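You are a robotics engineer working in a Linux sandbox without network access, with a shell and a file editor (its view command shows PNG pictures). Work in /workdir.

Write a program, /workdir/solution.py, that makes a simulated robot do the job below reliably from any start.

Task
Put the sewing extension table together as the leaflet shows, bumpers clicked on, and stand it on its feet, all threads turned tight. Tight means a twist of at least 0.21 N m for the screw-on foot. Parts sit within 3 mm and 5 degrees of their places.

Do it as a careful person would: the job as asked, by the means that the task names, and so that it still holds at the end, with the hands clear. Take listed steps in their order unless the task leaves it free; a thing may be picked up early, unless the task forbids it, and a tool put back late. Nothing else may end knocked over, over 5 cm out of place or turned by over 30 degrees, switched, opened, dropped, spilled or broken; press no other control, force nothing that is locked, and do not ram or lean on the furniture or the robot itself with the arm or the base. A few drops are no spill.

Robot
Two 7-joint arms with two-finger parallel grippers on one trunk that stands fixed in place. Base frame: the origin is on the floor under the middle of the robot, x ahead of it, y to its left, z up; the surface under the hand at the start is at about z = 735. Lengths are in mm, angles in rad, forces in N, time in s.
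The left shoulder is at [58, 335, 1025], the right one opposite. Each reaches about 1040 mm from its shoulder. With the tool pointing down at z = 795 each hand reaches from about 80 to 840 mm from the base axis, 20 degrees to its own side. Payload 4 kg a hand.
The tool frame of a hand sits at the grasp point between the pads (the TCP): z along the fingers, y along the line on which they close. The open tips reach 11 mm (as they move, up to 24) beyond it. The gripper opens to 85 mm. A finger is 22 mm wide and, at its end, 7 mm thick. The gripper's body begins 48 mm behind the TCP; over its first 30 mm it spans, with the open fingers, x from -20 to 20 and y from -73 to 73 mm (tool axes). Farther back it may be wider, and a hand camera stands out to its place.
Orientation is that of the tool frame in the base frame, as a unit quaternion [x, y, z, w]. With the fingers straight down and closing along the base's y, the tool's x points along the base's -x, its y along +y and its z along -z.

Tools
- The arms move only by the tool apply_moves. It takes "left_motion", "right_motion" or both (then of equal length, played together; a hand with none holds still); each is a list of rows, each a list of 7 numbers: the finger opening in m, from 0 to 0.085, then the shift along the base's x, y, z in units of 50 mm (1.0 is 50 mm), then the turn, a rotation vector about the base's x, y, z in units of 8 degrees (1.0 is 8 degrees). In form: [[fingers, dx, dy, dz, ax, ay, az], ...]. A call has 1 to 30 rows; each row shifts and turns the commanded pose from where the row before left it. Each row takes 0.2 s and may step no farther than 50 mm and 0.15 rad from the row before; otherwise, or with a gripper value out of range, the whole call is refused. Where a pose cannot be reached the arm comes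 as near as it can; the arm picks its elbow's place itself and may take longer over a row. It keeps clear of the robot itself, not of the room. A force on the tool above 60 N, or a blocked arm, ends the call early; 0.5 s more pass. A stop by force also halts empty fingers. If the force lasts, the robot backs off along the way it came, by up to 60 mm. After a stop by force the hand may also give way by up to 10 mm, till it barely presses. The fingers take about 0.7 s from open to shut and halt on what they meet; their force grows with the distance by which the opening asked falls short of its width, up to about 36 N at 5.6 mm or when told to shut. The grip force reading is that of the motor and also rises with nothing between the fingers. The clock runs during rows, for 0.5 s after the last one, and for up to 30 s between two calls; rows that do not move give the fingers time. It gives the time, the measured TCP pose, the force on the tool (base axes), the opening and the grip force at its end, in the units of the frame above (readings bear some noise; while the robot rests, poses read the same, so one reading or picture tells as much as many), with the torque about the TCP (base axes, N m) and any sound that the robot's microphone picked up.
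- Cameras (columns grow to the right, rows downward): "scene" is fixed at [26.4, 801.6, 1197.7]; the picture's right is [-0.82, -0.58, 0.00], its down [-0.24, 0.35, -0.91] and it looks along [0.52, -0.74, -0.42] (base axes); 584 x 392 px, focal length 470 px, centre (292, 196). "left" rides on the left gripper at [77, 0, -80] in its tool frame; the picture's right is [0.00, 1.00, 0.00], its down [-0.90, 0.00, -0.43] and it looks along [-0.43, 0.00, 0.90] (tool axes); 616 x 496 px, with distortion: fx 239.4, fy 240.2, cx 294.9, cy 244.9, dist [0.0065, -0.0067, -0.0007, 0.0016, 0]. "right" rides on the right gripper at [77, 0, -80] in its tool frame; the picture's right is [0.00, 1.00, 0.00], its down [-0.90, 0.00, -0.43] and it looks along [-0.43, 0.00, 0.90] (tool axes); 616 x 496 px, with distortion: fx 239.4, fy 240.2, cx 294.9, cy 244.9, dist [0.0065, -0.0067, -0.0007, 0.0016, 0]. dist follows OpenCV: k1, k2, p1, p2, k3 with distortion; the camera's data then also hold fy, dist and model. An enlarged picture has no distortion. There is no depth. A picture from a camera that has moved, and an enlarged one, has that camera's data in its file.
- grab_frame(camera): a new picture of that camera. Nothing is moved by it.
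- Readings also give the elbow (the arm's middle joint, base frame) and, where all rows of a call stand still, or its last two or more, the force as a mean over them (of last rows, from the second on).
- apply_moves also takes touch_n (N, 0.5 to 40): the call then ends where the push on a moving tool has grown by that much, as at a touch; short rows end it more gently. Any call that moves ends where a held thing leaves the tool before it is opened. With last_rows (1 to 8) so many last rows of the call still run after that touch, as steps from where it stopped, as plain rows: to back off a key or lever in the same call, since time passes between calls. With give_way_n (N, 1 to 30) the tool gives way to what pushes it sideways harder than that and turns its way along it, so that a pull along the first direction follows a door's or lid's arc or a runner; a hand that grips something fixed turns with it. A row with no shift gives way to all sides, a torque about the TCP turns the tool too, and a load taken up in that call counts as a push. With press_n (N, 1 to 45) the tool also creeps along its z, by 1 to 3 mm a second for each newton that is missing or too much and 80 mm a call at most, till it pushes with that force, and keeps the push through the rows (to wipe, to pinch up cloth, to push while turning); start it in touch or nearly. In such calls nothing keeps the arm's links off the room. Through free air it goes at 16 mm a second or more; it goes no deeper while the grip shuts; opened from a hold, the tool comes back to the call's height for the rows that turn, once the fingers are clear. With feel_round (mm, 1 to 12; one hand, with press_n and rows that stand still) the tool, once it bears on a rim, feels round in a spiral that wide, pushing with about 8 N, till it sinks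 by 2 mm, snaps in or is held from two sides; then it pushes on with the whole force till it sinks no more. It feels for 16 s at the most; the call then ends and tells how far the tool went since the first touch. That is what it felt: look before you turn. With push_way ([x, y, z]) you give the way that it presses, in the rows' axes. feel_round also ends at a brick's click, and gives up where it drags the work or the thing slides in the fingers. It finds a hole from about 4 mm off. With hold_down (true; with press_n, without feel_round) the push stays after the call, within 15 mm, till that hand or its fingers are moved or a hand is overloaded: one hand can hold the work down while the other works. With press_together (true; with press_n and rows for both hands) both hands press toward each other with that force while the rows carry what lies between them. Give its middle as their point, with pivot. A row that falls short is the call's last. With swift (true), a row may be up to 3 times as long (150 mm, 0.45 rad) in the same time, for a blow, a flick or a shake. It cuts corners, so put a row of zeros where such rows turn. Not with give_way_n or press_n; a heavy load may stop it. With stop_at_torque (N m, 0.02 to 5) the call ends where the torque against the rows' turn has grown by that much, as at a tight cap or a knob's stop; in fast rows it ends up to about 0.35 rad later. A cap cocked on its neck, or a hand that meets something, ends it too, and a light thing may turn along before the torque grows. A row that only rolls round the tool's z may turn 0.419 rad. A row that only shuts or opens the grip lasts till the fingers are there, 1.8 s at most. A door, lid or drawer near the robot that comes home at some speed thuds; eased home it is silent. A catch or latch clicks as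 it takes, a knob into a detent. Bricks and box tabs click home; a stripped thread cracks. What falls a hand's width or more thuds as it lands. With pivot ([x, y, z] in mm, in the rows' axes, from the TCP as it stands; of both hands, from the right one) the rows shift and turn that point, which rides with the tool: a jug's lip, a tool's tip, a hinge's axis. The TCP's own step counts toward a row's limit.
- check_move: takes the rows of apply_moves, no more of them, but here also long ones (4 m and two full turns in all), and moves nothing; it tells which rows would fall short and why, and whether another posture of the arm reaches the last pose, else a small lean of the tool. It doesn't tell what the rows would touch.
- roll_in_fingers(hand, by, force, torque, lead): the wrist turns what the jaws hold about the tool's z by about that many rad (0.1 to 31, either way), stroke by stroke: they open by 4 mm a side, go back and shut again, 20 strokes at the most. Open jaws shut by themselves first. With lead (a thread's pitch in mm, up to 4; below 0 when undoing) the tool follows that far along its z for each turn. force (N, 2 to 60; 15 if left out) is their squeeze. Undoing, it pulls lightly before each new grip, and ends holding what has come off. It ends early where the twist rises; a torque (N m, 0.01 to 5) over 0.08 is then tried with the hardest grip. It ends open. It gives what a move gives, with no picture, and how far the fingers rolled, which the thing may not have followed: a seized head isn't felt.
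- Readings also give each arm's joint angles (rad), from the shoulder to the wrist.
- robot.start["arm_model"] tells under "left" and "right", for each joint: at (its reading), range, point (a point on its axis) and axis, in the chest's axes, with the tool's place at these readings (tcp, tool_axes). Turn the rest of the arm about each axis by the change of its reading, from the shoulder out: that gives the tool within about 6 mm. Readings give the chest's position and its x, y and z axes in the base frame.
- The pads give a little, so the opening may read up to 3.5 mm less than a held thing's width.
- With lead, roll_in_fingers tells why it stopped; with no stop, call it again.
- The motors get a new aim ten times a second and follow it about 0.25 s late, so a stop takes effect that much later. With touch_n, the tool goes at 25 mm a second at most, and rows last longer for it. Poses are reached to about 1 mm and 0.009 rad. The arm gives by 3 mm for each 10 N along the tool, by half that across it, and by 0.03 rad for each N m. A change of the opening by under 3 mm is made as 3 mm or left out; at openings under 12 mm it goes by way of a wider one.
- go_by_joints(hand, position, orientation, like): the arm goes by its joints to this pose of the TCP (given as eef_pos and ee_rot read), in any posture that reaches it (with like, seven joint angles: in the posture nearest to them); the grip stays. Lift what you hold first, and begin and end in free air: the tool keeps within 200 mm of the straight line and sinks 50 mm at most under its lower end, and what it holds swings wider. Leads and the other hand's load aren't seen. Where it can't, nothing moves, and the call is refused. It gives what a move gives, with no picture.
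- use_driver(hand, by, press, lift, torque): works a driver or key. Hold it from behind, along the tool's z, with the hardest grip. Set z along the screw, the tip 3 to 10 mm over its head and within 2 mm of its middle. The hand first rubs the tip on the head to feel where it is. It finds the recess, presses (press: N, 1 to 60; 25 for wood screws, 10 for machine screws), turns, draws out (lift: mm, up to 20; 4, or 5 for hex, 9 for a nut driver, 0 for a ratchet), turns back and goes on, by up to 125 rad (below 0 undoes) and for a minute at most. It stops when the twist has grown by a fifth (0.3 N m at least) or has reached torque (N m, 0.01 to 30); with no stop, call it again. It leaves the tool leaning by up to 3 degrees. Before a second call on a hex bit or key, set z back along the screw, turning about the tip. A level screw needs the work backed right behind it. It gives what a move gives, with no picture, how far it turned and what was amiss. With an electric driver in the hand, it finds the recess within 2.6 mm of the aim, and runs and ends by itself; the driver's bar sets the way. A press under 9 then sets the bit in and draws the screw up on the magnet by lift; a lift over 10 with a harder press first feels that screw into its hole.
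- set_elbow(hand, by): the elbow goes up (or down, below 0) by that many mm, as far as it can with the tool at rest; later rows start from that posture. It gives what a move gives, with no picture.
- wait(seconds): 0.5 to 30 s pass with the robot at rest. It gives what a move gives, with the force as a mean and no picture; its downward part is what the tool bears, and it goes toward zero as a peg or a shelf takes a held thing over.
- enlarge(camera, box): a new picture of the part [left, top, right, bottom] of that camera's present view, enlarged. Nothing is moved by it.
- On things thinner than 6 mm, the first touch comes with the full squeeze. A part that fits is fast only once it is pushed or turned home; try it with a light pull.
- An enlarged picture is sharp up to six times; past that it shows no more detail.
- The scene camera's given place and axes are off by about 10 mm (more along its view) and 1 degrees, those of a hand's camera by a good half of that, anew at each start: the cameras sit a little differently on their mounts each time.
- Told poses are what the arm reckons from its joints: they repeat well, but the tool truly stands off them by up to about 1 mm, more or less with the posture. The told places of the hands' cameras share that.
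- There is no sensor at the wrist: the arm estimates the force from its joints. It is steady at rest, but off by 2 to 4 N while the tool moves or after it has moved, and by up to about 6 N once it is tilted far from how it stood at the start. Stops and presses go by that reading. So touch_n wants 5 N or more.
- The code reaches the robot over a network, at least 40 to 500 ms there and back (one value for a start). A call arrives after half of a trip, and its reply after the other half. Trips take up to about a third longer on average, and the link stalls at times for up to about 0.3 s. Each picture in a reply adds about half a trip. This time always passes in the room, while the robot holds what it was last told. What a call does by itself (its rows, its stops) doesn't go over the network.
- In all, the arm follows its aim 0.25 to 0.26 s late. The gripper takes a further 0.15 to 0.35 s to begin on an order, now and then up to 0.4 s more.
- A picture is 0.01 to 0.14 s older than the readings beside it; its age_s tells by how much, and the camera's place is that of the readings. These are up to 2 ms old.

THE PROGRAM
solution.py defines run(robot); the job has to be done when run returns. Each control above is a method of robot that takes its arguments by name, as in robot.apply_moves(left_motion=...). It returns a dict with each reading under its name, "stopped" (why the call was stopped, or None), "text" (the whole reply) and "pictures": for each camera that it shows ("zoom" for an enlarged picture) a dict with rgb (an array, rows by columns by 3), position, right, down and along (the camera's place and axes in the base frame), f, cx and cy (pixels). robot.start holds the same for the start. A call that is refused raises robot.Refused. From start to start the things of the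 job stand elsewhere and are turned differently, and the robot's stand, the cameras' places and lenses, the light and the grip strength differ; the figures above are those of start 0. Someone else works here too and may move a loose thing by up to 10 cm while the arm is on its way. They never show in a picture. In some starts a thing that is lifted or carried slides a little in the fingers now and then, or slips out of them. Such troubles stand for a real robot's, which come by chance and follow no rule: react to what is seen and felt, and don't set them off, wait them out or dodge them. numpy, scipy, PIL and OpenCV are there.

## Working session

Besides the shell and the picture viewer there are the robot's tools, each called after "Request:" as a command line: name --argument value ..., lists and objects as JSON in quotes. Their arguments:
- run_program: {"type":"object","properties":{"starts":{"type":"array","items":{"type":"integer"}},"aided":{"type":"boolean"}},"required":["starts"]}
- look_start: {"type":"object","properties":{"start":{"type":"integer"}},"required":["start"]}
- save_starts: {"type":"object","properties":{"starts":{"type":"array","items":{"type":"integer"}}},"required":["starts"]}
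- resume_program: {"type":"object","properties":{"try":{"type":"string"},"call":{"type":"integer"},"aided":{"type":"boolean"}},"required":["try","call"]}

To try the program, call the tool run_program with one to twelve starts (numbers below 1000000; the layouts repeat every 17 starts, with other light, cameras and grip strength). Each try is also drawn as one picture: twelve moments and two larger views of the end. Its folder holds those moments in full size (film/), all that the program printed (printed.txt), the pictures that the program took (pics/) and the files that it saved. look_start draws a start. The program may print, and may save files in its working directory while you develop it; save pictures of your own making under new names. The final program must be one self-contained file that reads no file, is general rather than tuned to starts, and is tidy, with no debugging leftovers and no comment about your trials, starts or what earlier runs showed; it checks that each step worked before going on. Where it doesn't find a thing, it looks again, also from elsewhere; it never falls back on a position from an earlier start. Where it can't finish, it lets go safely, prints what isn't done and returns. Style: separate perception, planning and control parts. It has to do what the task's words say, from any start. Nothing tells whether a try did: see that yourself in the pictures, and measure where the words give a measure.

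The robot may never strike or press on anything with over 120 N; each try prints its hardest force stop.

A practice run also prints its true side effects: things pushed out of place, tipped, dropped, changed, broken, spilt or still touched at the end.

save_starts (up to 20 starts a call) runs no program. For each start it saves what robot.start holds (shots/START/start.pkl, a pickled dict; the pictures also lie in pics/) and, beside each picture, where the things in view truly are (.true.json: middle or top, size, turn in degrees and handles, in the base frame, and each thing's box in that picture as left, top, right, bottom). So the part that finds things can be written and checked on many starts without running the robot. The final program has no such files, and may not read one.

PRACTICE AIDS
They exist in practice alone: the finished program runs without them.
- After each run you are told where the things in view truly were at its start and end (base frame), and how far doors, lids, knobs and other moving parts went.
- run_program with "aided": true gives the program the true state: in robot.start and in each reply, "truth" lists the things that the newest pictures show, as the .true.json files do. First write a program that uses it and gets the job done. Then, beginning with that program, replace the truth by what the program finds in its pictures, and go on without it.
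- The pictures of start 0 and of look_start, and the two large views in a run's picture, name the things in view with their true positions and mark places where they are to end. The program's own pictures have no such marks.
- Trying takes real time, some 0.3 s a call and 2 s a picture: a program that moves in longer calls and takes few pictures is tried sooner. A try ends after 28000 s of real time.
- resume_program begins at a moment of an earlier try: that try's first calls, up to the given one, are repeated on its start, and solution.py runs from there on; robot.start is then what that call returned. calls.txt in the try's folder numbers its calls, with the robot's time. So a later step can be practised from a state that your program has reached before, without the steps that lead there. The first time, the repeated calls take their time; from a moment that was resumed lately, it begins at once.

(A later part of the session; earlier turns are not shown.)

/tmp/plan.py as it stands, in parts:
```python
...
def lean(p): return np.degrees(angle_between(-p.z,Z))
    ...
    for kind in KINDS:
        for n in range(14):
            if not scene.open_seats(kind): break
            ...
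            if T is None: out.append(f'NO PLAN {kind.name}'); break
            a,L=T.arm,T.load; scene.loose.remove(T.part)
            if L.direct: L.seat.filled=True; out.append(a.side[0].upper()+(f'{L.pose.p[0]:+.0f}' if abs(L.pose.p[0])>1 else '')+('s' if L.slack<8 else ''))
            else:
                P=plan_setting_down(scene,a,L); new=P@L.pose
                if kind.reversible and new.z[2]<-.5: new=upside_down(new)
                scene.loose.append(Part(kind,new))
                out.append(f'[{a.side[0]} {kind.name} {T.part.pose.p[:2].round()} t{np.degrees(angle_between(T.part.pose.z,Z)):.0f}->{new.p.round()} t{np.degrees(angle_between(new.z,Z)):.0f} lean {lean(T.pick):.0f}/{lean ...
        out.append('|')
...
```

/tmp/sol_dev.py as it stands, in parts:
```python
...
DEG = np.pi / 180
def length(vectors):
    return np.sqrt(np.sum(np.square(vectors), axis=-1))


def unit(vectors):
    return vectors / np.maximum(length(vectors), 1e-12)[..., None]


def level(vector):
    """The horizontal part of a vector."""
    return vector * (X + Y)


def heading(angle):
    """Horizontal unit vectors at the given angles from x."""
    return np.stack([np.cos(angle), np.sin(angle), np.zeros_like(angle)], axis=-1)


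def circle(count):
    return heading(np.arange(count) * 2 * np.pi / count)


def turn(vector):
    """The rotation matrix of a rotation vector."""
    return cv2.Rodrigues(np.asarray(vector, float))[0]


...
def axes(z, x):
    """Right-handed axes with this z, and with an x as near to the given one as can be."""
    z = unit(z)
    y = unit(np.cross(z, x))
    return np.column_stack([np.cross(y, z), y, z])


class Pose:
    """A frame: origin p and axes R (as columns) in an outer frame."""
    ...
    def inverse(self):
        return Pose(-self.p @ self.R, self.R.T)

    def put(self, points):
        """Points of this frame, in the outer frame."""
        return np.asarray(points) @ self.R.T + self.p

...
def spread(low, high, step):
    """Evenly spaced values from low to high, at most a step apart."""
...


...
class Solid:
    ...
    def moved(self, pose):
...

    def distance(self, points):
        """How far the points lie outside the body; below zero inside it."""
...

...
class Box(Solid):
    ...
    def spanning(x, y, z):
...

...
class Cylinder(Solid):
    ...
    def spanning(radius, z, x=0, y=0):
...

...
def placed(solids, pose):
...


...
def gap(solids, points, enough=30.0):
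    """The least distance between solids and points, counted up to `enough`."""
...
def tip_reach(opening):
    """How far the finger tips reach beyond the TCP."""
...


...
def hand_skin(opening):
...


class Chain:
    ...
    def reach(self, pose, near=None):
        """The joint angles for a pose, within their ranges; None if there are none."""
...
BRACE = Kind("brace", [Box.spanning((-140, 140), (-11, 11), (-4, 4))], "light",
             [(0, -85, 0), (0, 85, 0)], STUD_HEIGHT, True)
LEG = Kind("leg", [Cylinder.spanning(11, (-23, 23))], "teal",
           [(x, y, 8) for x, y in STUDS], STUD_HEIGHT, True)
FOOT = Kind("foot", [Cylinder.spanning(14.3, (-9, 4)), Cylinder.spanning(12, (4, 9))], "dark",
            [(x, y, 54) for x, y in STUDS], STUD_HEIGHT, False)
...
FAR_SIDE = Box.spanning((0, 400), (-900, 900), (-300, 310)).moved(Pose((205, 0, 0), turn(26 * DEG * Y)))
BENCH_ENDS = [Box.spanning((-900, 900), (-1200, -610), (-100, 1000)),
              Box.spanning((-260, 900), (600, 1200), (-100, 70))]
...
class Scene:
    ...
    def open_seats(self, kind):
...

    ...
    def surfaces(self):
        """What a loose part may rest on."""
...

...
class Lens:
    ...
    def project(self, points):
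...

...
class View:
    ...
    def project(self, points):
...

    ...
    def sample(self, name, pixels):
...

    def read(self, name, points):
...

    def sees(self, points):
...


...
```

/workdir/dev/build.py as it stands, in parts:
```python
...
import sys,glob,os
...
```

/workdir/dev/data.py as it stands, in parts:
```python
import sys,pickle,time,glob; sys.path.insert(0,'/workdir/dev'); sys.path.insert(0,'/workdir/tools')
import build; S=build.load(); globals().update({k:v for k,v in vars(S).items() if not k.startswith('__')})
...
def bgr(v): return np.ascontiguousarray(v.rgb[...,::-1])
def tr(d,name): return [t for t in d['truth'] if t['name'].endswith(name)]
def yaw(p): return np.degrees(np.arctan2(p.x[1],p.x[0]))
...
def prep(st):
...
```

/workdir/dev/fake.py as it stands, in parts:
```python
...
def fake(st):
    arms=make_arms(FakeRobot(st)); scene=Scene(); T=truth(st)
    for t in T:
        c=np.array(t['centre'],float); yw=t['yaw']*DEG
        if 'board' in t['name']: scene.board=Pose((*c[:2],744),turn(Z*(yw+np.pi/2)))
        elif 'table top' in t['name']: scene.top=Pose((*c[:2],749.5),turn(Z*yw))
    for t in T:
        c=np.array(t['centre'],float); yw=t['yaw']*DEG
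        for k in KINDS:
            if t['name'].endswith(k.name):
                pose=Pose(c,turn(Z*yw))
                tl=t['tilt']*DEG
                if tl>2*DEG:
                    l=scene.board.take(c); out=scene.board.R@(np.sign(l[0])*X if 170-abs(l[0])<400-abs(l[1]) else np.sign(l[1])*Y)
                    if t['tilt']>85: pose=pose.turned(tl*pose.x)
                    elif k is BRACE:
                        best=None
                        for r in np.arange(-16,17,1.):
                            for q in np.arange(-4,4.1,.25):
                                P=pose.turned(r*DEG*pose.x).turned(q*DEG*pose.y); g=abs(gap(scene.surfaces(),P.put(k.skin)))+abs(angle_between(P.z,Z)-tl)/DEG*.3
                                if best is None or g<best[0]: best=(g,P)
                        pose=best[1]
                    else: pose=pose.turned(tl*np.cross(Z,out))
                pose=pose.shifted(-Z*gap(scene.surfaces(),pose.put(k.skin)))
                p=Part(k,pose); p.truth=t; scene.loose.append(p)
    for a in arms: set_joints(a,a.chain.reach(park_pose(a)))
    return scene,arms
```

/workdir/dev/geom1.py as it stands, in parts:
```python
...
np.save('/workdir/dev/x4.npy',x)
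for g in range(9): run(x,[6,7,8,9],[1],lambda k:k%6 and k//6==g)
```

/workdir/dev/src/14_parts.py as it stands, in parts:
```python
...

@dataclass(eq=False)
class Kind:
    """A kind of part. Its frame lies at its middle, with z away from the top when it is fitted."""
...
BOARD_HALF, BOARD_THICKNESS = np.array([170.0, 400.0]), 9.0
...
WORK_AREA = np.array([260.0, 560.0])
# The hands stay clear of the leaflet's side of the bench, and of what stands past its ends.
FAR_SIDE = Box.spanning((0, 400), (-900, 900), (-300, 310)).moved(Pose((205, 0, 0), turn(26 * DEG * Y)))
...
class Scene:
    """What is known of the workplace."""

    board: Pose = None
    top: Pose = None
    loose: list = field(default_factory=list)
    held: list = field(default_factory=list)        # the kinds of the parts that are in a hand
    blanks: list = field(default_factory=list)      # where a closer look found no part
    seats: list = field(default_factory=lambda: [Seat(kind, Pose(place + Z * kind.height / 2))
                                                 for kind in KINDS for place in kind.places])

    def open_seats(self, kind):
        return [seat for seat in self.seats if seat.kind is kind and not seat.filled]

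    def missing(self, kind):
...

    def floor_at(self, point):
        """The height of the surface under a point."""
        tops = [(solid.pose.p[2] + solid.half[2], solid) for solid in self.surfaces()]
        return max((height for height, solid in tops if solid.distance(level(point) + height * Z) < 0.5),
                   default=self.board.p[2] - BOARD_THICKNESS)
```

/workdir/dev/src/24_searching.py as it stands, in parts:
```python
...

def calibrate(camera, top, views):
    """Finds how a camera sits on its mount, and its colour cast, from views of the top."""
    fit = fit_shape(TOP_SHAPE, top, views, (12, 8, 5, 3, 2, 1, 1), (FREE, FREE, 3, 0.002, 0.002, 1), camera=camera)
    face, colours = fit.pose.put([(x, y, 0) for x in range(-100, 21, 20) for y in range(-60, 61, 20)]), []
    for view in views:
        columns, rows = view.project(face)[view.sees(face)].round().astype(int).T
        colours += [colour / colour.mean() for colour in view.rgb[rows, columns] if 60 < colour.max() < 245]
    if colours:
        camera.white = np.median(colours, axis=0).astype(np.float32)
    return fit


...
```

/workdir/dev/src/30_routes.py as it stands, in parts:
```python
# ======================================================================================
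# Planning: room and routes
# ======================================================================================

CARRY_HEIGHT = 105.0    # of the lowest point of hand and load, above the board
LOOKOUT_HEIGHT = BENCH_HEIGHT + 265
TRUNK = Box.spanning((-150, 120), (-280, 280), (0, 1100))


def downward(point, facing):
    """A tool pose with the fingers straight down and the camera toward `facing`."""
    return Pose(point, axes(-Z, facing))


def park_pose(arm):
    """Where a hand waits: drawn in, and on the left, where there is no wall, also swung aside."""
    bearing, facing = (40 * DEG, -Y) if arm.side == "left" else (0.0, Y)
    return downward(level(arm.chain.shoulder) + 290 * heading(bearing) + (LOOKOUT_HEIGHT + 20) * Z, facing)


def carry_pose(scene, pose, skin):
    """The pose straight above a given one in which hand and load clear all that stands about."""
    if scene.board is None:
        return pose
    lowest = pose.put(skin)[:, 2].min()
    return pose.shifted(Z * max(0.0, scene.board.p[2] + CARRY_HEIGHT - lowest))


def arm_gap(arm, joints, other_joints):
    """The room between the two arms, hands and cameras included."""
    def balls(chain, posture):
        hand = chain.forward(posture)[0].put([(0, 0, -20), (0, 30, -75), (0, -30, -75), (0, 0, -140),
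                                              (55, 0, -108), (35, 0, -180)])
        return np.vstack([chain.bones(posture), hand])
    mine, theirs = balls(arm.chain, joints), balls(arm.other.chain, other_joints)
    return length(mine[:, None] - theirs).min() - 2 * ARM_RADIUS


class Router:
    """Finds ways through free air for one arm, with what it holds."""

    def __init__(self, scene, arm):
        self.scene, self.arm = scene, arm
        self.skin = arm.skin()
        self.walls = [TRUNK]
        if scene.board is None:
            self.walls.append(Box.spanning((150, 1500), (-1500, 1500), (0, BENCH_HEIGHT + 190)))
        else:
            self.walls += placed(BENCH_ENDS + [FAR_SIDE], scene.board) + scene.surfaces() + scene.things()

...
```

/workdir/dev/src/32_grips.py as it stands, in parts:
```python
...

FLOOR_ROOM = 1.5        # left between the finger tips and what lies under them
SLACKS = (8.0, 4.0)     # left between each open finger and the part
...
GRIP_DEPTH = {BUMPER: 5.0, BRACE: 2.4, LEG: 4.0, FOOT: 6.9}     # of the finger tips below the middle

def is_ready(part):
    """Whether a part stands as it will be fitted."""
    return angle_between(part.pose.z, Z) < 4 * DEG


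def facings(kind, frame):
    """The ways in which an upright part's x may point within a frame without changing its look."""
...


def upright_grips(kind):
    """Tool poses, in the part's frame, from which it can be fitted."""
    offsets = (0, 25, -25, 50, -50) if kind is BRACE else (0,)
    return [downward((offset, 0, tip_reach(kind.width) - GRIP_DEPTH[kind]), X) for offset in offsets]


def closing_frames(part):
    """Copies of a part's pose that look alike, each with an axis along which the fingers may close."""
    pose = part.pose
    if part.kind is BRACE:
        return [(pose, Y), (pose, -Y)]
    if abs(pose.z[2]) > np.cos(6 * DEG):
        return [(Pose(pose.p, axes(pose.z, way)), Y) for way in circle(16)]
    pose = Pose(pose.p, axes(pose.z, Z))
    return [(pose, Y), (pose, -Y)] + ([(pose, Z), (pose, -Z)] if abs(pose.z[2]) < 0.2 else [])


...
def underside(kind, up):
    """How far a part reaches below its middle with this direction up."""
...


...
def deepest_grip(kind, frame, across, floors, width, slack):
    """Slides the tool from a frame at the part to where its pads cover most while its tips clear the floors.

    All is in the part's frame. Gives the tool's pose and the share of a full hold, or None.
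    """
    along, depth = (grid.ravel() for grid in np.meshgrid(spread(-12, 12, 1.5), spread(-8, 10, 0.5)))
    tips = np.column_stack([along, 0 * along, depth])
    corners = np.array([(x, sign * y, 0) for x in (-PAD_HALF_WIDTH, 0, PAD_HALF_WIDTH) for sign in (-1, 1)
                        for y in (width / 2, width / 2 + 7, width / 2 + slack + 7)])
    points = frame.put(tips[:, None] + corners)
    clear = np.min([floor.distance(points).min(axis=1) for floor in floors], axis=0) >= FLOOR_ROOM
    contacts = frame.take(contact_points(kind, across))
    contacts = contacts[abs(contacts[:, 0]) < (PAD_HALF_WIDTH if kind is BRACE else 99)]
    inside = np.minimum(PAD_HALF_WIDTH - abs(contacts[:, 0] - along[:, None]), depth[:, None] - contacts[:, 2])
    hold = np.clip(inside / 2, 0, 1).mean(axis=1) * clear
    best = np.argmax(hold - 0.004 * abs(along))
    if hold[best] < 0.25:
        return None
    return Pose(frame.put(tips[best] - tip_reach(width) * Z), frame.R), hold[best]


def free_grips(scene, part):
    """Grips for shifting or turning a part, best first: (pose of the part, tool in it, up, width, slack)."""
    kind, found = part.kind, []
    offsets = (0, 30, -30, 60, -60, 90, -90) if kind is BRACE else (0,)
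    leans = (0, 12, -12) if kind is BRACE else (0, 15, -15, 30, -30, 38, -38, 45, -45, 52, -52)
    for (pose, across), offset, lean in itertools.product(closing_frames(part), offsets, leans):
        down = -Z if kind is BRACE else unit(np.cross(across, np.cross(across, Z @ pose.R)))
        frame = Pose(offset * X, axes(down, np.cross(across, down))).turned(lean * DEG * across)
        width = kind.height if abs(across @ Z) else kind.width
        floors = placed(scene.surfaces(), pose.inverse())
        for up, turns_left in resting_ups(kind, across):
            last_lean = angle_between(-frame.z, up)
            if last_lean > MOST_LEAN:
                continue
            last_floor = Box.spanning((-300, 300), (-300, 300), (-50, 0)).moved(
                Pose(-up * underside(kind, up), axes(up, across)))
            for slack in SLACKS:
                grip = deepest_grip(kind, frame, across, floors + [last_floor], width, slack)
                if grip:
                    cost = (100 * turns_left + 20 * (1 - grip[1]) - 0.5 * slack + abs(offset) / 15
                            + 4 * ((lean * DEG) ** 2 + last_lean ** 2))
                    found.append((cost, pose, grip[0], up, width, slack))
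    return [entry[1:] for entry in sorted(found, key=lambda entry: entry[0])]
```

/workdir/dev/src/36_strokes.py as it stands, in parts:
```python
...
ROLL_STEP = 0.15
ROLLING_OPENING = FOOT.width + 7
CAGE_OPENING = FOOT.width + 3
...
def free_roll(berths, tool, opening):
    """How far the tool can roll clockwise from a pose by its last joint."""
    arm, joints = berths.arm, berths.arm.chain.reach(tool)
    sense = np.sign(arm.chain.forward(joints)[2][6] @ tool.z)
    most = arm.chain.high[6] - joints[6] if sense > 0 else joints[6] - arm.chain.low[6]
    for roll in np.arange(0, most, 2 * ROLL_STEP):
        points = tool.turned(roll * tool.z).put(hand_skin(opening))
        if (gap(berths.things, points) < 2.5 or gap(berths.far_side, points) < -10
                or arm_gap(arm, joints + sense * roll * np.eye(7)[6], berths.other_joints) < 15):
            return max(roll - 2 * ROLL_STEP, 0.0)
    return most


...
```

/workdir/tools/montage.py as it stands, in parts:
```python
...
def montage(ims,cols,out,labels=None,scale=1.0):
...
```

View /workdir/view/m.png

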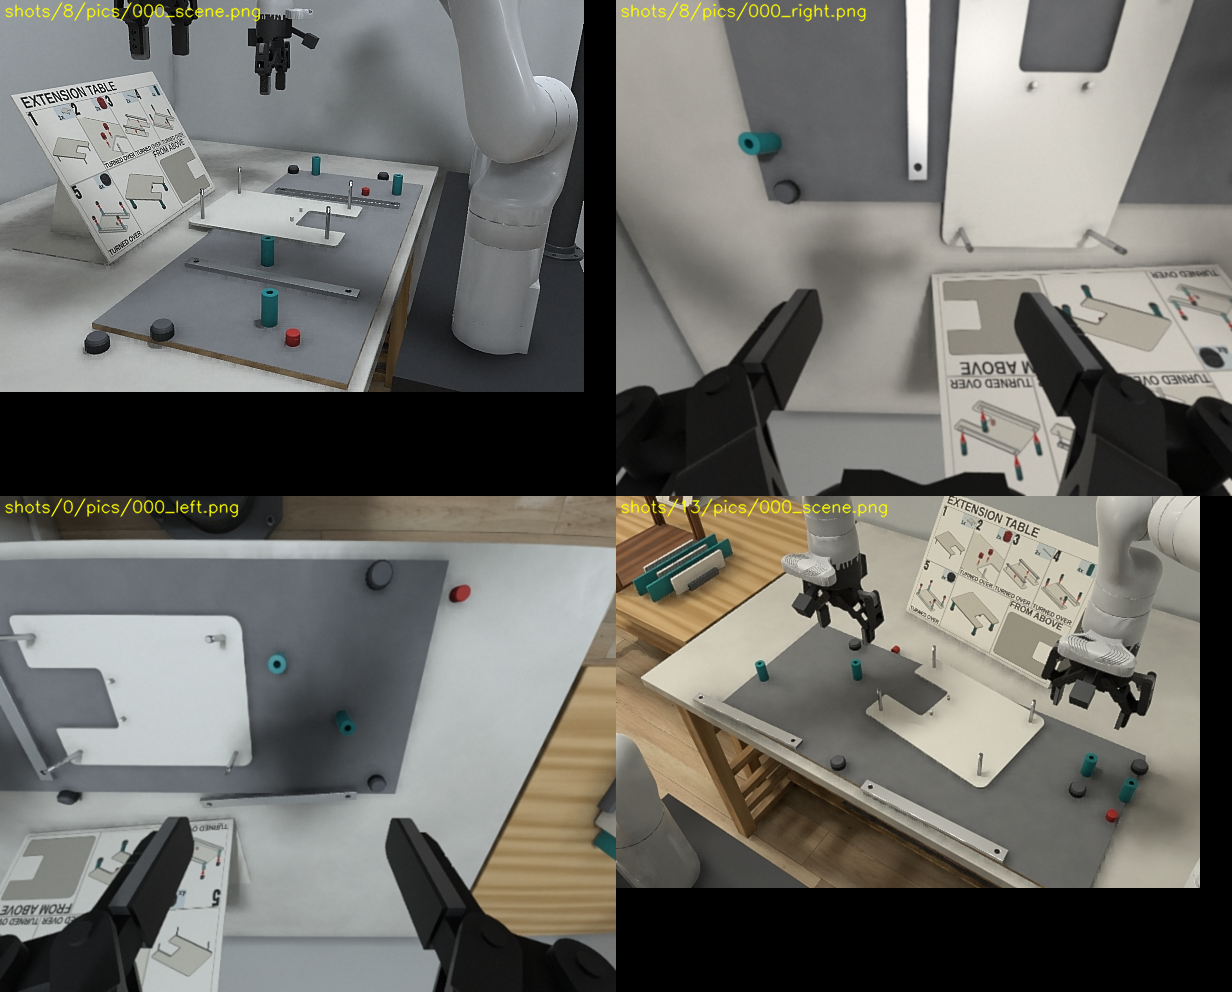

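```bash
cd /workdir; python3 - <<'E'
p='dev/src/14_parts.py'; s=open(p).read()
a=s.index("# The hands stay clear of the leaflet's"); b=s.index("@dataclass(eq=False)\nclass Part")
s=s[:a]+'''# The hands stay clear of what may stand past the bench's ends and behind it.
SURROUNDINGS = [Box.spanning((-900, 900), (-1200, -610), (-100, 1000)),
                Box.spanning((-260, 900), (600, 1200), (-100, 70)),
                Box.spanning((410, 900), (-900, 900), (-100, 1000))]
# The leaflet leans back. Its frame lies on the middle of its lower edge, with z up its face.
LEAFLET_WIDTH, LEAFLET_HEIGHT, LEAFLET_LEAN = 420.0, 297.0, 26.6 * DEG


'''+s[b:]
s=s.replace('''    top: Pose = None
''','''    top: Pose = None
    leaflet: Box = None
''')
s=s.replace('''    def floor_at(self''','''    def keep_off(self):
        """What has no part in the job."""
        return placed(SURROUNDINGS, self.board) + [self.leaflet]

    def floor_at(self''')
open(p,'w').write(s)
p='dev/src/24_searching.py'; s=open(p).read()
s=s.replace('''def calibrate(camera''','''def leaflet_pose(board, setback, yaw):
    return board @ Pose((setback, 0, -BOARD_THICKNESS), turn(yaw * Z) @ turn(LEAFLET_LEAN * Y))


def leaflet_room(pose, left=-900, right=900):
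    """The room that a leaflet takes up between two ends, with some to spare."""
    return Box.spanning((-6, 200), (left - 15, right + 15), (-100, LEAFLET_HEIGHT + 10)).moved(pose)


def find_leaflet(board, views):
    """The room taken up by the leaning plane on which the views agree about a print; None if there is none."""
    ys, step = np.arange(-480, 481, 6.0), 6.0
    grid = np.stack(np.meshgrid([0.0], ys, np.arange(30, LEAFLET_HEIGHT, step), indexing="ij"), axis=-1)[0]

    def agreement(pose, views):
        total, squares, count = 0.0, 0.0, 0.0
        for view in views:
            pixels = view.project(pose.put(grid))
            free, image = cv2.erode(view.sample("free", pixels), np.ones((3, 3))), view.sample("dark", pixels)
            detail = free * np.tanh(8 * (cv2.GaussianBlur(image, (0, 0), 1) - cv2.GaussianBlur(image, (0, 0), 3)))
            total, squares, count = total + detail, squares + detail ** 2, count + free
        return ((total ** 2 - squares) / (count ** 2 + 1)).mean(axis=1)

    views = sorted(views, key=lambda view: -view.sees(leaflet_pose(board, 260, 0).put(grid[30:-30])).sum())[:7]
    best = 270.0, 0.0
    for setbacks, yaws in ((spread(-90, 90, 12), spread(-24, 24, 4)), (spread(-9, 9, 3), spread(-3, 3, 1))):
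        best = max(itertools.product(best[0] + setbacks, best[1] + yaws * DEG),
                   key=lambda guess: agreement(leaflet_pose(board, *guess), views).sum())
    pose = leaflet_pose(board, *best)
    printed = ndimage.uniform_filter1d(agreement(pose, views), int(LEAFLET_WIDTH / step), mode="constant")
    if printed.max() < 0.02:
        return None
    middles = ys[printed > 0.97 * printed.max()]
    return leaflet_room(pose, middles[0] - LEAFLET_WIDTH / 2, middles[-1] + LEAFLET_WIDTH / 2)


def calibrate(camera''')
open(p,'w').write(s)
E
cat > /tmp/lf.py <<'E'
import sys; sys.path.insert(0,'/workdir/dev')
from data import *
import data
ims=[]
for st in (0,6,9,13):
    d,scene=prep(st); V=d['survey']+[g[0] for g in d['calib']]
    o=ndimage.uniform_filter1d
    def spy(*a,**k):
        r=o(*a,**k); print('max',r.max()); return r
    ndimage.uniform_filter1d=spy
    t=time.time(); b=find_leaflet(scene.board,V); ndimage.uniform_filter1d=o
    l=tr(d,'leaflet')
    c=b.pose.put((-b.half[0]+6,0,-b.half[2]+100))
    print(st,'%.1fs'%(time.time()-t),c,b.half,yaw(b.pose),[(np.array(x['centre'])-96.5*heading((x['yaw']+90)*DEG),x['yaw']+90) for x in l])
    P=b.pose.put(np.array([(-b.half[0]+6,y,z-b.half[2]+100) for y in spread(-b.half[1],b.half[1],8) for z in (0,297)]+[(-b.half[0]+6,y,z-b.half[2]+100) for y in (-b.half[1],b.half[1]) for z in spread(0,297,8)]))
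    v=max(V,key=lambda v:v.sees(P).sum()); im=bgr(v)
    for u in v.project(P): cv2.circle(im,tuple(int(x) for x in np.clip(u,-999,9999)),1,(0,0,255),-1)
    ims.append(im)
montage(ims,2,'/workdir/view/m.png',scale=.8)
E
python3 /tmp/lf.py
```

```text
max 0.06817635
0 1.4s [766.02 -29.68 735.  ] [103.  339.  203.5] 26.939459947021216 [(array([784.03, -55.09, 868.  ]), 6.0)]
max 0.07586362
6 1.3s [638.78  66.71 735.  ] [103.  270.  203.5] -4.138444685708526 [(array([635.63, 100.05, 868.  ]), -3.0)]
max 0.0707602
9 1.2s [626.44  88.5  735.  ] [103.  267.  203.5] 9.963626222054046 [(array([624.69,  58.9 , 868.  ]), 9.0)]
max 0.0551611
13 1.2s [718.16 182.41 735.  ] [103.  237.  203.5] 25.02547926133862 []
```

View /workdir/view/m.png

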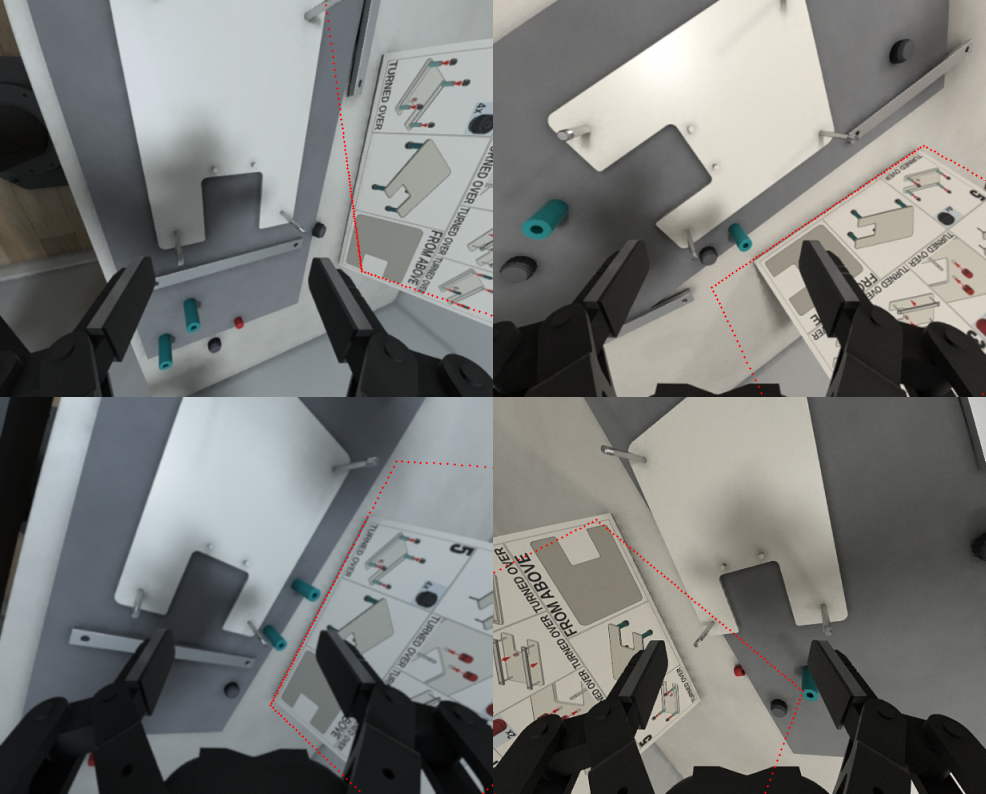

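```bash
cd /workdir; python3 - <<'E'
p='dev/src/24_searching.py'; s=open(p).read()
a=s.index("def find_leaflet"); b=s.index("def calibrate(camera")
s=s[:a]+'''def find_leaflet(board, views):
    """The room taken up by the leaning plane on which the views agree about a print; None if there is none."""
    step = 7.0
    ys, span = np.arange(-480, 481, step), int(LEAFLET_WIDTH / step)
    grid = np.stack(np.meshgrid([0.0], ys, np.arange(50, LEAFLET_HEIGHT, step), indexing="ij"), axis=-1)[0]

    def agreement(setback, yaw):
        """For each place along the plane, how well the views agree over a leaflet's width."""
        points, total, squares, count = leaflet_pose(board, setback, yaw).put(grid), 0.0, 0.0, 0.0
        for view in views:
            pixels = view.project(points)
            free, image = cv2.erode(view.sample("free", pixels), np.ones((3, 3))), view.sample("dark", pixels)
            detail = free * np.tanh(8 * (cv2.GaussianBlur(image, (0, 0), 0.7) - cv2.GaussianBlur(image, (0, 0), 2)))
            total, squares, count = total + detail, squares + detail ** 2, count + free
        columns = ((total ** 2 - squares - 0.04 * count * (count - 1)) / (count ** 2 + 1)).mean(axis=1)
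        return ndimage.uniform_filter1d(columns, span, mode="constant")

    views = sorted(views, key=lambda view: -view.sees(leaflet_pose(board, 260, 0).put(grid[20:-20])).sum())[:10]
    best = 270.0, 0.0
    for setbacks, yaws in ((spread(-80, 80, 7), spread(-21, 21, 3)), (spread(-6, 6, 2), spread(-2, 2, 1))):
        best = max(itertools.product(best[0] + setbacks, best[1] + yaws * DEG), key=lambda guess: agreement(*guess).max())
    printed = agreement(*best)
    if printed.max() < 0.02:
        return None
    middles = ys[printed > 0.98 * printed.max()]
    return leaflet_room(leaflet_pose(board, *best), middles[0] - LEAFLET_WIDTH / 2, middles[-1] + LEAFLET_WIDTH / 2)


'''+s[b:]
open(p,'w').write(s)
s=open('/tmp/lf.py').read()
s=s.replace("r=o(*a,**k); print('max',r.max()); return r","r=o(*a,**k); M.append(r.max()); return r").replace("    o=ndi","    M=[];o=ndi").replace("    l=tr(","    print(np.sort(M[:360])[::-1][[0,1,2,5,10,30,100]]*100,M[-1])\n    l=tr(")
open('/tmp/lf.py','w').write(s)
E
python3 /tmp/lf.py
```

```text
[5.49 5.47 5.33 5.21 4.93 4.29 3.21] 0.05537876
0 1.9s [787.78 -40.66 735.  ] [103.  235.5 203.5] 4.9394599496583504 [(array([784.03, -55.09, 868.  ]), 6.0)]
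[5.69 5.44 5.27 4.43 4.11 2.8  1.32] 0.060420264
6 1.7s [640.34  93.14 735.  ] [103.  235.5 203.5] -4.138444685708527 [(array([635.63, 100.05, 868.  ]), -3.0)]
[4.92 4.64 4.39 4.18 3.61 2.23 0.92] 0.054525528
9 1.8s [631.86  67.88 735.  ] [103.  239.  203.5] 9.963626222054046 [(array([624.69,  58.9 , 868.  ]), 9.0)]
[4.86 4.82 4.74 4.42 4.04 3.42 2.31] 0.05249281
13 1.8s [815.72 180.26 735.  ] [103.  232.  203.5] -10.974520742446598 []
```

View /workdir/view/m.png

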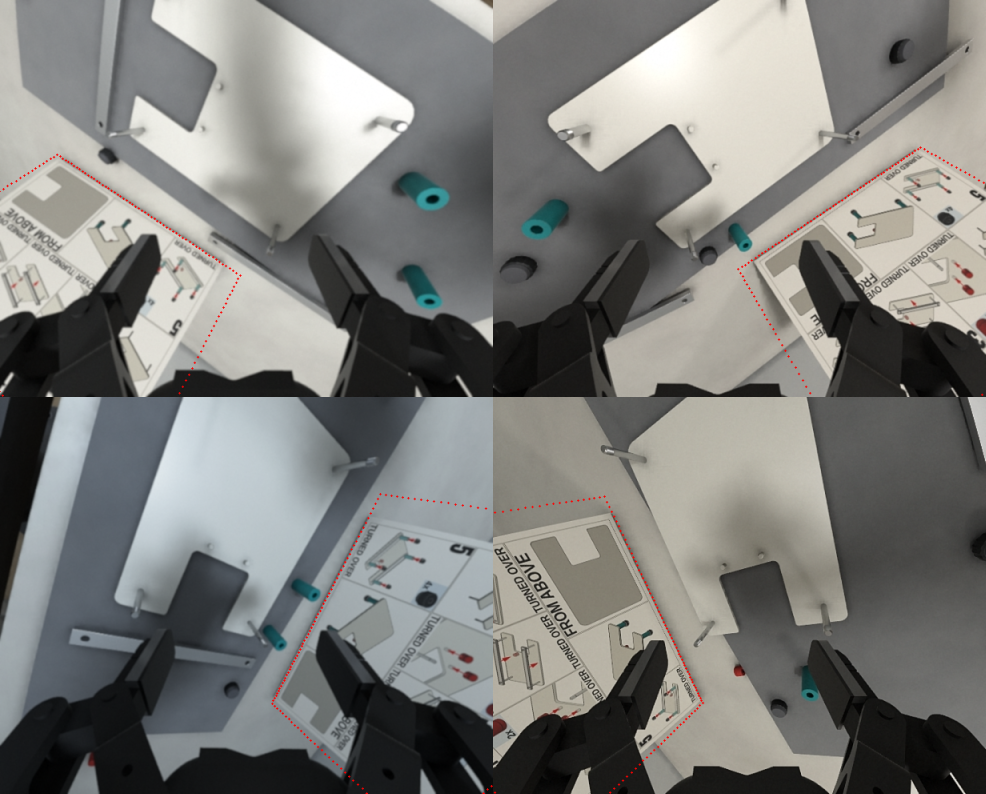

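```bash
cd /workdir; python3 - <<'E'
p='dev/src/30_routes.py'; s=open(p).read()
s=s.replace("placed(BENCH_ENDS + [FAR_SIDE], scene.board) + scene.surfaces()","scene.keep_off() + scene.surfaces()")
open(p,'w').write(s)

p='dev/src/32_grips.py'; s=open(p).read()
s=s.replace("FLOOR_ROOM = 1.5 ","FLOOR_ROOM = 1.5 ")
s=s.replace('''    hold = np.clip(inside / 2, 0, 1).mean(axis=1) * clear
''','''    hold = np.minimum(np.clip(inside / 2, 0, 1).mean(axis=1) * (2.5 if kind is LEG and not across[2] else 1), 1) * clear
''')
s=s.replace('''    """Grips for shifting or turning a part, best first: (pose of the part, tool in it, up, width, slack)."""''','''    """The grips by which a part can be shifted or turned, best first."""''')
s=s.replace('''                    cost = (100 * turns_left + 20 * (1 - grip[1]) - 0.5 * slack + abs(offset) / 15
                            + 4 * ((lean * DEG) ** 2 + last_lean ** 2))
                    found.append((cost, pose, grip[0], up, width, slack))
    return [entry[1:] for entry in sorted(found, key=lambda entry: entry[0])]''','''                    cost = (12 * (1 - grip[1]) - 0.5 * slack + abs(offset) / 15
                            + 5 * ((lean * DEG) ** 4 + last_lean ** 4) + abs(lean) / 15)
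                    found.append(Grip(pose @ grip[0], grip[0].inverse(), width, slack, up, turns_left, cost))
    return sorted(found, key=lambda grip: (grip.turns_left, grip.cost))''')
s=s.replace('''def is_ready(part):''','''@dataclass
class Grip:
    tool: Pose          # where the tool takes the part
    part: Pose          # the part in the tool frame
    width: float        # between the pads
    slack: float
    up: np.ndarray      # the direction in the part's frame that points up when it is let go
    turns_left: int = 0
    cost: float = 0.0

    @property
    def opening(self):
        return self.width + 2 * self.slack


def is_ready(part):''')
a=s.index("def upright_grips"); b=s.index("def closing_frames")
s=s[:a]+'''def upright_grips(part):
    """Sets of grips from which a part can be fitted, best first. Those in a set differ only in their facing."""
    kind = part.kind
    for slack, offset in itertools.product(SLACKS, (0, 25, -25, 50, -50) if kind is BRACE else (0,)):
        tool = downward((offset, 0, tip_reach(kind.width) - GRIP_DEPTH[kind]), X)
        yield [Grip(Pose(part.pose.p, axes(Z, facing)) @ tool, tool.inverse(), kind.width, slack, Z)
               for facing in facings(kind, part.pose)]


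'''+s[b:]
open(p,'w').write(s)

open('dev/src/34_transfers.py','w').write('''# ======================================================================================
# Planning: which hand takes which part where
# ======================================================================================

EASY_RADIUS = 470.0     # the distance from its shoulder at which a hand works best


@dataclass
class Transfer:
    """The carrying of one part by one hand."""

    arm: "Arm"
    part: Part
    grip: Grip
    seat: Seat
    direct: bool        # whether the part goes straight on to its seat, or is set down first
    receiver: "Arm"     # the arm that is to fit it


class Berths:
    """Rates the poses in which an arm could work, coming down on them from above."""

    def __init__(self, scene, arm, but=None, other_joints=None):
        self.scene, self.arm = scene, arm
        self.things, self.surfaces = scene.things(but) + scene.keep_off() + [TRUNK], scene.surfaces()
        self.other_joints = arm.other.chain.reach(park_pose(arm.other)) if other_joints is None else other_joints

    def posture(self, tool):
        """The joint angles above a pose, if the arm can go down to it without nearing the other one."""
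        chain = self.arm.chain
        low = chain.reach(tool)
        high = None if low is None else chain.reach(carry_pose(self.scene, tool, hand_skin(30)))
        if high is None or abs(high - low).max() > 0.7:
            return None
        return high if min(arm_gap(self.arm, joints, self.other_joints) for joints in (low, high)) > 15 else None

    def cost(self, tool, opening):
        """How awkward a pose is for a hand with this opening; infinite if it is out of the question."""
        joints = self.posture(tool)
        if joints is None:
            return np.inf
        points = tool.put(hand_skin(opening))
        room = min(gap(self.things, points + rise * Z) for rise in (0, 15, 35, 70))
        if room < 2.5 or gap(self.surfaces, points) < 0.5:
            return np.inf
        return 40 / room + 0.5 * abs(joints - self.arm.joints)[4:].sum() + (strain(self.arm, tool.p) / 150) ** 2

    def best(self, tools, opening, extra=lambda tool: 0.0):
        """The least awkward of some poses; None if none will do."""
        costs = [self.cost(tool, opening) for tool in tools]
        costs = [cost + extra(tool) if cost < np.inf else cost for cost, tool in zip(costs, tools)]
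        return tools[int(np.argmin(costs))] if min(costs, default=np.inf) < np.inf else None


def strain(arm, point):
    """How far a point lies from where an arm works best."""
    return abs(length(level(point - arm.chain.shoulder)) - EASY_RADIUS)


def awkwardness(scene, arm, part, seat):
    return strain(arm, part.pose.p) ** 4 + strain(arm, scene.top.put(seat.pose.p)) ** 4


def seated_tool(scene, seat, facing, part_in_tool):
    """The tool's pose when a held part is in its seat with its x toward `facing`."""
    return Pose(scene.top.put(seat.pose.p), axes(Z, facing)) @ part_in_tool.inverse()


def plan_mounting(scene, transfer):
    """The tool's pose in which a part is best put on its seat; None if there is none."""
    seat, grip, berths = transfer.seat, transfer.grip, Berths(scene, transfer.arm, but=transfer.part)
    tools = [seated_tool(scene, seat, facing, grip.part) for facing in facings(seat.kind, scene.top)]
    if seat.kind is FOOT:
        tools = [tool for tool in tools if berths.posture(tool) is not None]
        rolls = {tool: free_roll(berths, tool, grip.opening) for tool in tools}
        return berths.best([tool for tool in tools if rolls[tool] > 2], grip.opening, lambda tool: -10 * rolls[tool])
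    return berths.best(tools, grip.opening, lambda tool: -tool.x @ unit(level(scene.top.p - tool.p)))


def free_spots(scene, transfer):
    """Points on level floors with room round them, best for both arms of a transfer first."""
    grid = scene.board.put([(x, y, 0) for x in spread(-125, 125, 25) for y in spread(-350, 350, 25)])
    things = scene.things(but=transfer.part) + scene.keep_off()
    room = np.min([solid.distance(grid + 10 * Z) for solid in things], axis=0)
    costs = [max(strain(transfer.receiver, point) - 90, 0) + max(strain(transfer.arm, point) - 160, 0)
             + 0.03 * length(point - transfer.part.pose.p) + max(60 - length(point - transfer.part.pose.p), 0)
             - min(space, 120) for point, space in zip(grid, room)]
    for point in grid[np.argsort(costs)]:
        floors = [scene.floor_at(point + shift) for shift in (22 if transfer.part.kind is BRACE else 36) * circle(8)]
        if np.ptp(floors) < 0.5:
            yield level(point) + floors[0] * Z


def plan_setting_down(scene, transfer):
    """The tool's pose in which a part is best set down; None if there is none."""
    kind, grip = transfer.part.kind, transfer.grip
    berths, receiving = (Berths(scene, arm, but=transfer.part) for arm in (transfer.arm, transfer.receiver))
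    resting = Pose(-grip.up * underside(kind, grip.up), axes(grip.up, grip.part.R[1])).inverse()
    for spot in itertools.islice(free_spots(scene, transfer), 60):
        tools = []
        for facing in circle(12) @ scene.board.R.T:
            pose = Pose(spot, axes(Z, facing)) @ resting
            points = pose.put(kind.skin)
            if (gap(berths.things, points) > 6 and gap(berths.surfaces, points) > -0.3
                    and any(receiving.posture(downward(spot + 30 * Z, way)) is not None for way in (facing, -facing))):
                tools.append(pose @ grip.part.inverse())
        best = berths.best(tools, grip.opening)
        if best is not None:
            return best
    return None


def plan_fitting(scene, arm, part, seat):
    """A transfer that takes a part straight to a seat; None if the arm cannot do that."""
    berths = Berths(scene, arm, but=part)
    for grips in upright_grips(part):
        costs = [berths.cost(grip.tool, grip.opening) for grip in grips]
        transfer = Transfer(arm, part, grips[int(np.argmin(costs))], seat, True, arm)
        if min(costs) < np.inf and plan_mounting(scene, transfer) is not None:
            return transfer
    return None


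def receiver_for(scene, arms, part, seat):
    """The arm that is best able to put a part on a seat; None if neither is."""
    for arm in sorted(arms, key=lambda arm: strain(arm, scene.top.put(seat.pose.p))):
        if any(plan_mounting(scene, Transfer(arm, part, grips[0], seat, True, arm)) for grips in upright_grips(part)):
            return arm
    return None


def plan_shifting(scene, arms, part, seat):
    """A transfer that turns a part toward upright, or takes it to a better place; None if there is none."""
    receiver = receiver_for(scene, (arms[0], arms[0].other), part, seat)
    if receiver is None:
        return None
    berths = [Berths(scene, arm, but=part) for arm in arms]
    for _, grips in itertools.groupby(free_grips(scene, part), key=lambda grip: grip.turns_left):
        options = [(grip.cost + each.cost(grip.tool, grip.opening), Transfer(each.arm, part, grip, seat, False, receiver))
                   for grip in grips for each in berths]
        for cost, transfer in sorted(options, key=lambda option: option[0])[:6]:
            if cost < np.inf and plan_setting_down(scene, transfer) is not None:
                return transfer
    return None


def plan_for(scene, arms, part, seats):
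    """The best transfer of one part by one of the arms, the first of the seats being preferred."""
    if is_ready(part):
        for seat in seats:
            for arm in sorted(arms, key=lambda arm: awkwardness(scene, arm, part, seat)):
                transfer = plan_fitting(scene, arm, part, seat)
                if transfer:
                    return transfer
    return plan_shifting(scene, arms, part, seats[0])


def plan_next(scene, arms, kind):
    """The next transfer toward filling the seats of a kind; None if there is none."""
    parts, seats = [part for part in scene.loose if part.kind is kind], scene.open_seats(kind)
    costs = np.array([[min(awkwardness(scene, arm, part, seat) for arm in arms) for seat in seats]
                      for part in parts]).reshape(len(parts), len(seats))
    pairs = [(parts[i], seats[j]) for i, j in zip(*optimize.linear_sum_assignment(costs))]
    for part, seat in sorted(pairs, key=lambda pair: -pair[0].pose.p[1]):
        transfer = plan_for(scene, arms, part, [seat] + [other for other in seats if other is not seat])
        if transfer:
            return transfer
    return None
''')
p='dev/src/36_strokes.py'; s=open(p).read()
s=s.replace('''        if (gap(berths.things, points) < 2.5 or gap(berths.far_side, points) < -10
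                or arm_gap(arm, joints + sense * roll * np.eye(7)[6], berths.other_joints) < 15):''','''        if (gap(berths.things, points) < 2
                or arm_gap(arm, joints + sense * roll * np.eye(7)[6], berths.other_joints) < 15):''')
s=s.replace("ROLLING_OPENING = FOOT.width + 7","ROLLING_OPENING = FOOT.width + 8")
open(p,'w').write(s)
p='dev/fake.py'; s=open(p).read()
s=s.replace("    for a in arms: set_joints",'''    L=[t for t in T if 'leaflet' in t['name']]
    if L:
        yw=(L[0]['yaw']+90)*DEG; c=np.array(L[0]['centre'])-96.5*heading(yw); c[2]=735
        scene.leaflet=leaflet_room(Pose(c,turn(yw*Z)@turn(LEAFLET_LEAN*Y)),-220,220)
    else: scene.leaflet=leaflet_room(leaflet_pose(scene.board,250,0),-300,300)
    for a in arms: set_joints''')
open(p,'w').write(s)
s=open('/tmp/plan.py').read()
s=s.replace("a,L=T.arm,T.load;","a,L=T.arm,T.grip;").replace("if L.direct: L.seat","if T.direct: T.seat").replace("L.pose.p[0]","L.part.p[0]").replace("plan_setting_down(scene,a,L); new=P@L.pose","plan_setting_down(scene,T); new=P@L.part").replace("lean(T.pick)","lean(L.tool)").replace("range(14)","range(9)")
s=s.replace("{T.part.pose.p[:2].round()}","{T.part.pose.p[:2].astype(int)}").replace("{new.p.round()}","{new.p.astype(int)}")
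open('/tmp/plan.py','w').write(s)
E
python3 /tmp/plan.py 0 1 2 3 4 5 6 7 8 > /tmp/p1.txt 2>&1 & python3 /tmp/plan.py 9 10 11 12 13 14 15 16 > /tmp/p2.txt 2>&1; wait; cat /tmp/p1.txt /tmp/p2.txt
```

```text
0 L R | R NO PLAN brace | L L R R | L L [r foot [ 709 -134] t27->[ 605 -225  753] t0 lean 0/27 w29+8] R R | l5.7/250 l5.8/302 r5.8/250 r5.6/302 13s worst 2.0
1 [r bumper [354 267] t90->[508 105 757] t0 lean 30/60 w18+8] L R | L R | L L R R | L L R R | l5.6/250 l5.8/302 r5.7/250 r5.6/302 12s worst 2.0
2 R R | R R | [l leg [304 376] t0->[455 300 767] t0 lean 15/15 w22+8] L L R R | R L R R | l5.8/302 l5.8/250 r5.8/302 r5.8/250 17s worst 4.9
3 R [l bumper [252 -92] t0->[ 315 -160  752] t0 lean 15/15 w18+8] L | L [r brace [ 583 -311] t4->[ 465 -157  748] t0 lean 4/0 w22+8] R | L L L R | L L L R | l5.7/250 l5.8/302 r5.8/302 r5.8/250 17s worst 5.5
4 R L | L R | L L L R | [l foot [434 541] t180->[521 443 758] t90 lean 38/52 w29+8] [l foot [521 443] t90->[519 368 753] t0 lean 38/52 w29+8] L L R R | l5.8/250 l5.7/302 r5.9/302 r5.8/250 17s worst 4.2
5 L R | L R | L L R R | L [r foot [303 201] t34->[ 355 -150  753] t0 lean 0/34 w29+8] L [r foot [ 658 -164] t28->[ 480 -175  753] t0 lean 0/28 w29+8] R R | r5.9/302 l5.8/302 r5.9/302 l5.6/302 13s worst 2.9
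6 R [l bumper [ 261 -279] t0->[383  38 757] t0 lean 15/15 w18+8] L | L R | [l leg [255 418] t0->[503 316 767] t0 lean 15/15 w22+8] L R R R | L R R R | l5.8/302 l5.8/250 r5.8/302 r5.7/250 20s worst 4.5
7 [l bumper [246 441] t0->[483 386 752] t0 lean 15/15 w18+8] L R | L-50 R | L L R R | [l foot [531 494] t33->[507 437 753] t0 lean 0/33 w29+8] L L [l foot [ 266 -232] t0->[ 392 -139  753] t0 lean 15/15 w29+8] R [r foot [ 388 -325] t24->[ 445 -264  753] t0 lean 0/24 w29+8] R | r5.7/302 l5.7/302 r5.7/250 l5.9/302 25s worst 4.7
8 L R | L+25 R | L L [l leg [ 260 -199] t0->[ 254 -151  767] t0 lean 15/15 w22+8] L R | L L R [r foot [ 314 -335] t0->[ 429 -226  753] t0 lean 15/15 w29+8] R | l5.7/302 r5.8/302 l5.7/302 r5.8/302 23s worst 5.0
9 R R | L-50 R | L [l leg [580 522] t90->[398 -84 755] t90 lean 0/0 w22+8] L L [l leg [398 -84] t90->[ 426 -158  767] t0 lean 38/52 w22+8] R | L L R [r foot [ 333 -207] t0->[ 325 -137  753] t0 lean 0/0 w29+8] L | l5.9/250 l5.7/302 r5.7/302 r5.7/250 22s worst 5.5
10 L R | L L | L L [r leg [679  11] t90->[430 150 772] t0 lean 30/60 w22+8] L R | L L L R | l5.7/250 l5.7/302 r5.8/302 r5.7/250 20s worst 6.9
11 L R | L-25 R | L L R R | L L L R | l5.8/250 l5.6/302 r5.7/302 r5.6/250 11s worst 2.0
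12 R R | L R | L L R [r leg [ 507 -383] t90->[ 552 -301  767] t0 lean 30/60 w22+8] R | L L R [r foot [ 423 -355] t37->[ 452 -299  753] t0 lean 0/37 w29+8] R | l5.8/302 l5.9/250 r5.9/302 r5.8/250 17s worst 4.9
13 [l bumper [709 325] t90->[480 400 752] t90 lean 0/0 w18+8] [l bumper [480 400] t90->[480 325 752] t0 lean 30/60 w18+8] L R | L L | L L R R | L L R R | r5.7/302 r5.8/250 l5.8/302 l5.8/250 13s worst 2.0
14 L R | L R | L L L R | L R L L | l5.9/250 l5.8/302 r5.9/302 r5.8/250 11s worst 2.1
15 L R | L R | L L R R | L [r foot [366 113] t32->[420 214 753] t0 lean 0/32 w29+8] L R R | l5.8/250 l5.7/302 r5.7/250 r5.8/302 12s worst 2.0
16 L R | L R | L L R R | L R [r foot [ 614 -307] t33->[ 564 -268  753] t0 lean 0/33 w29+8] R R | l5.8/302 l5.9/250 r5.6/302 r5.8/250 12s worst 2.1
```

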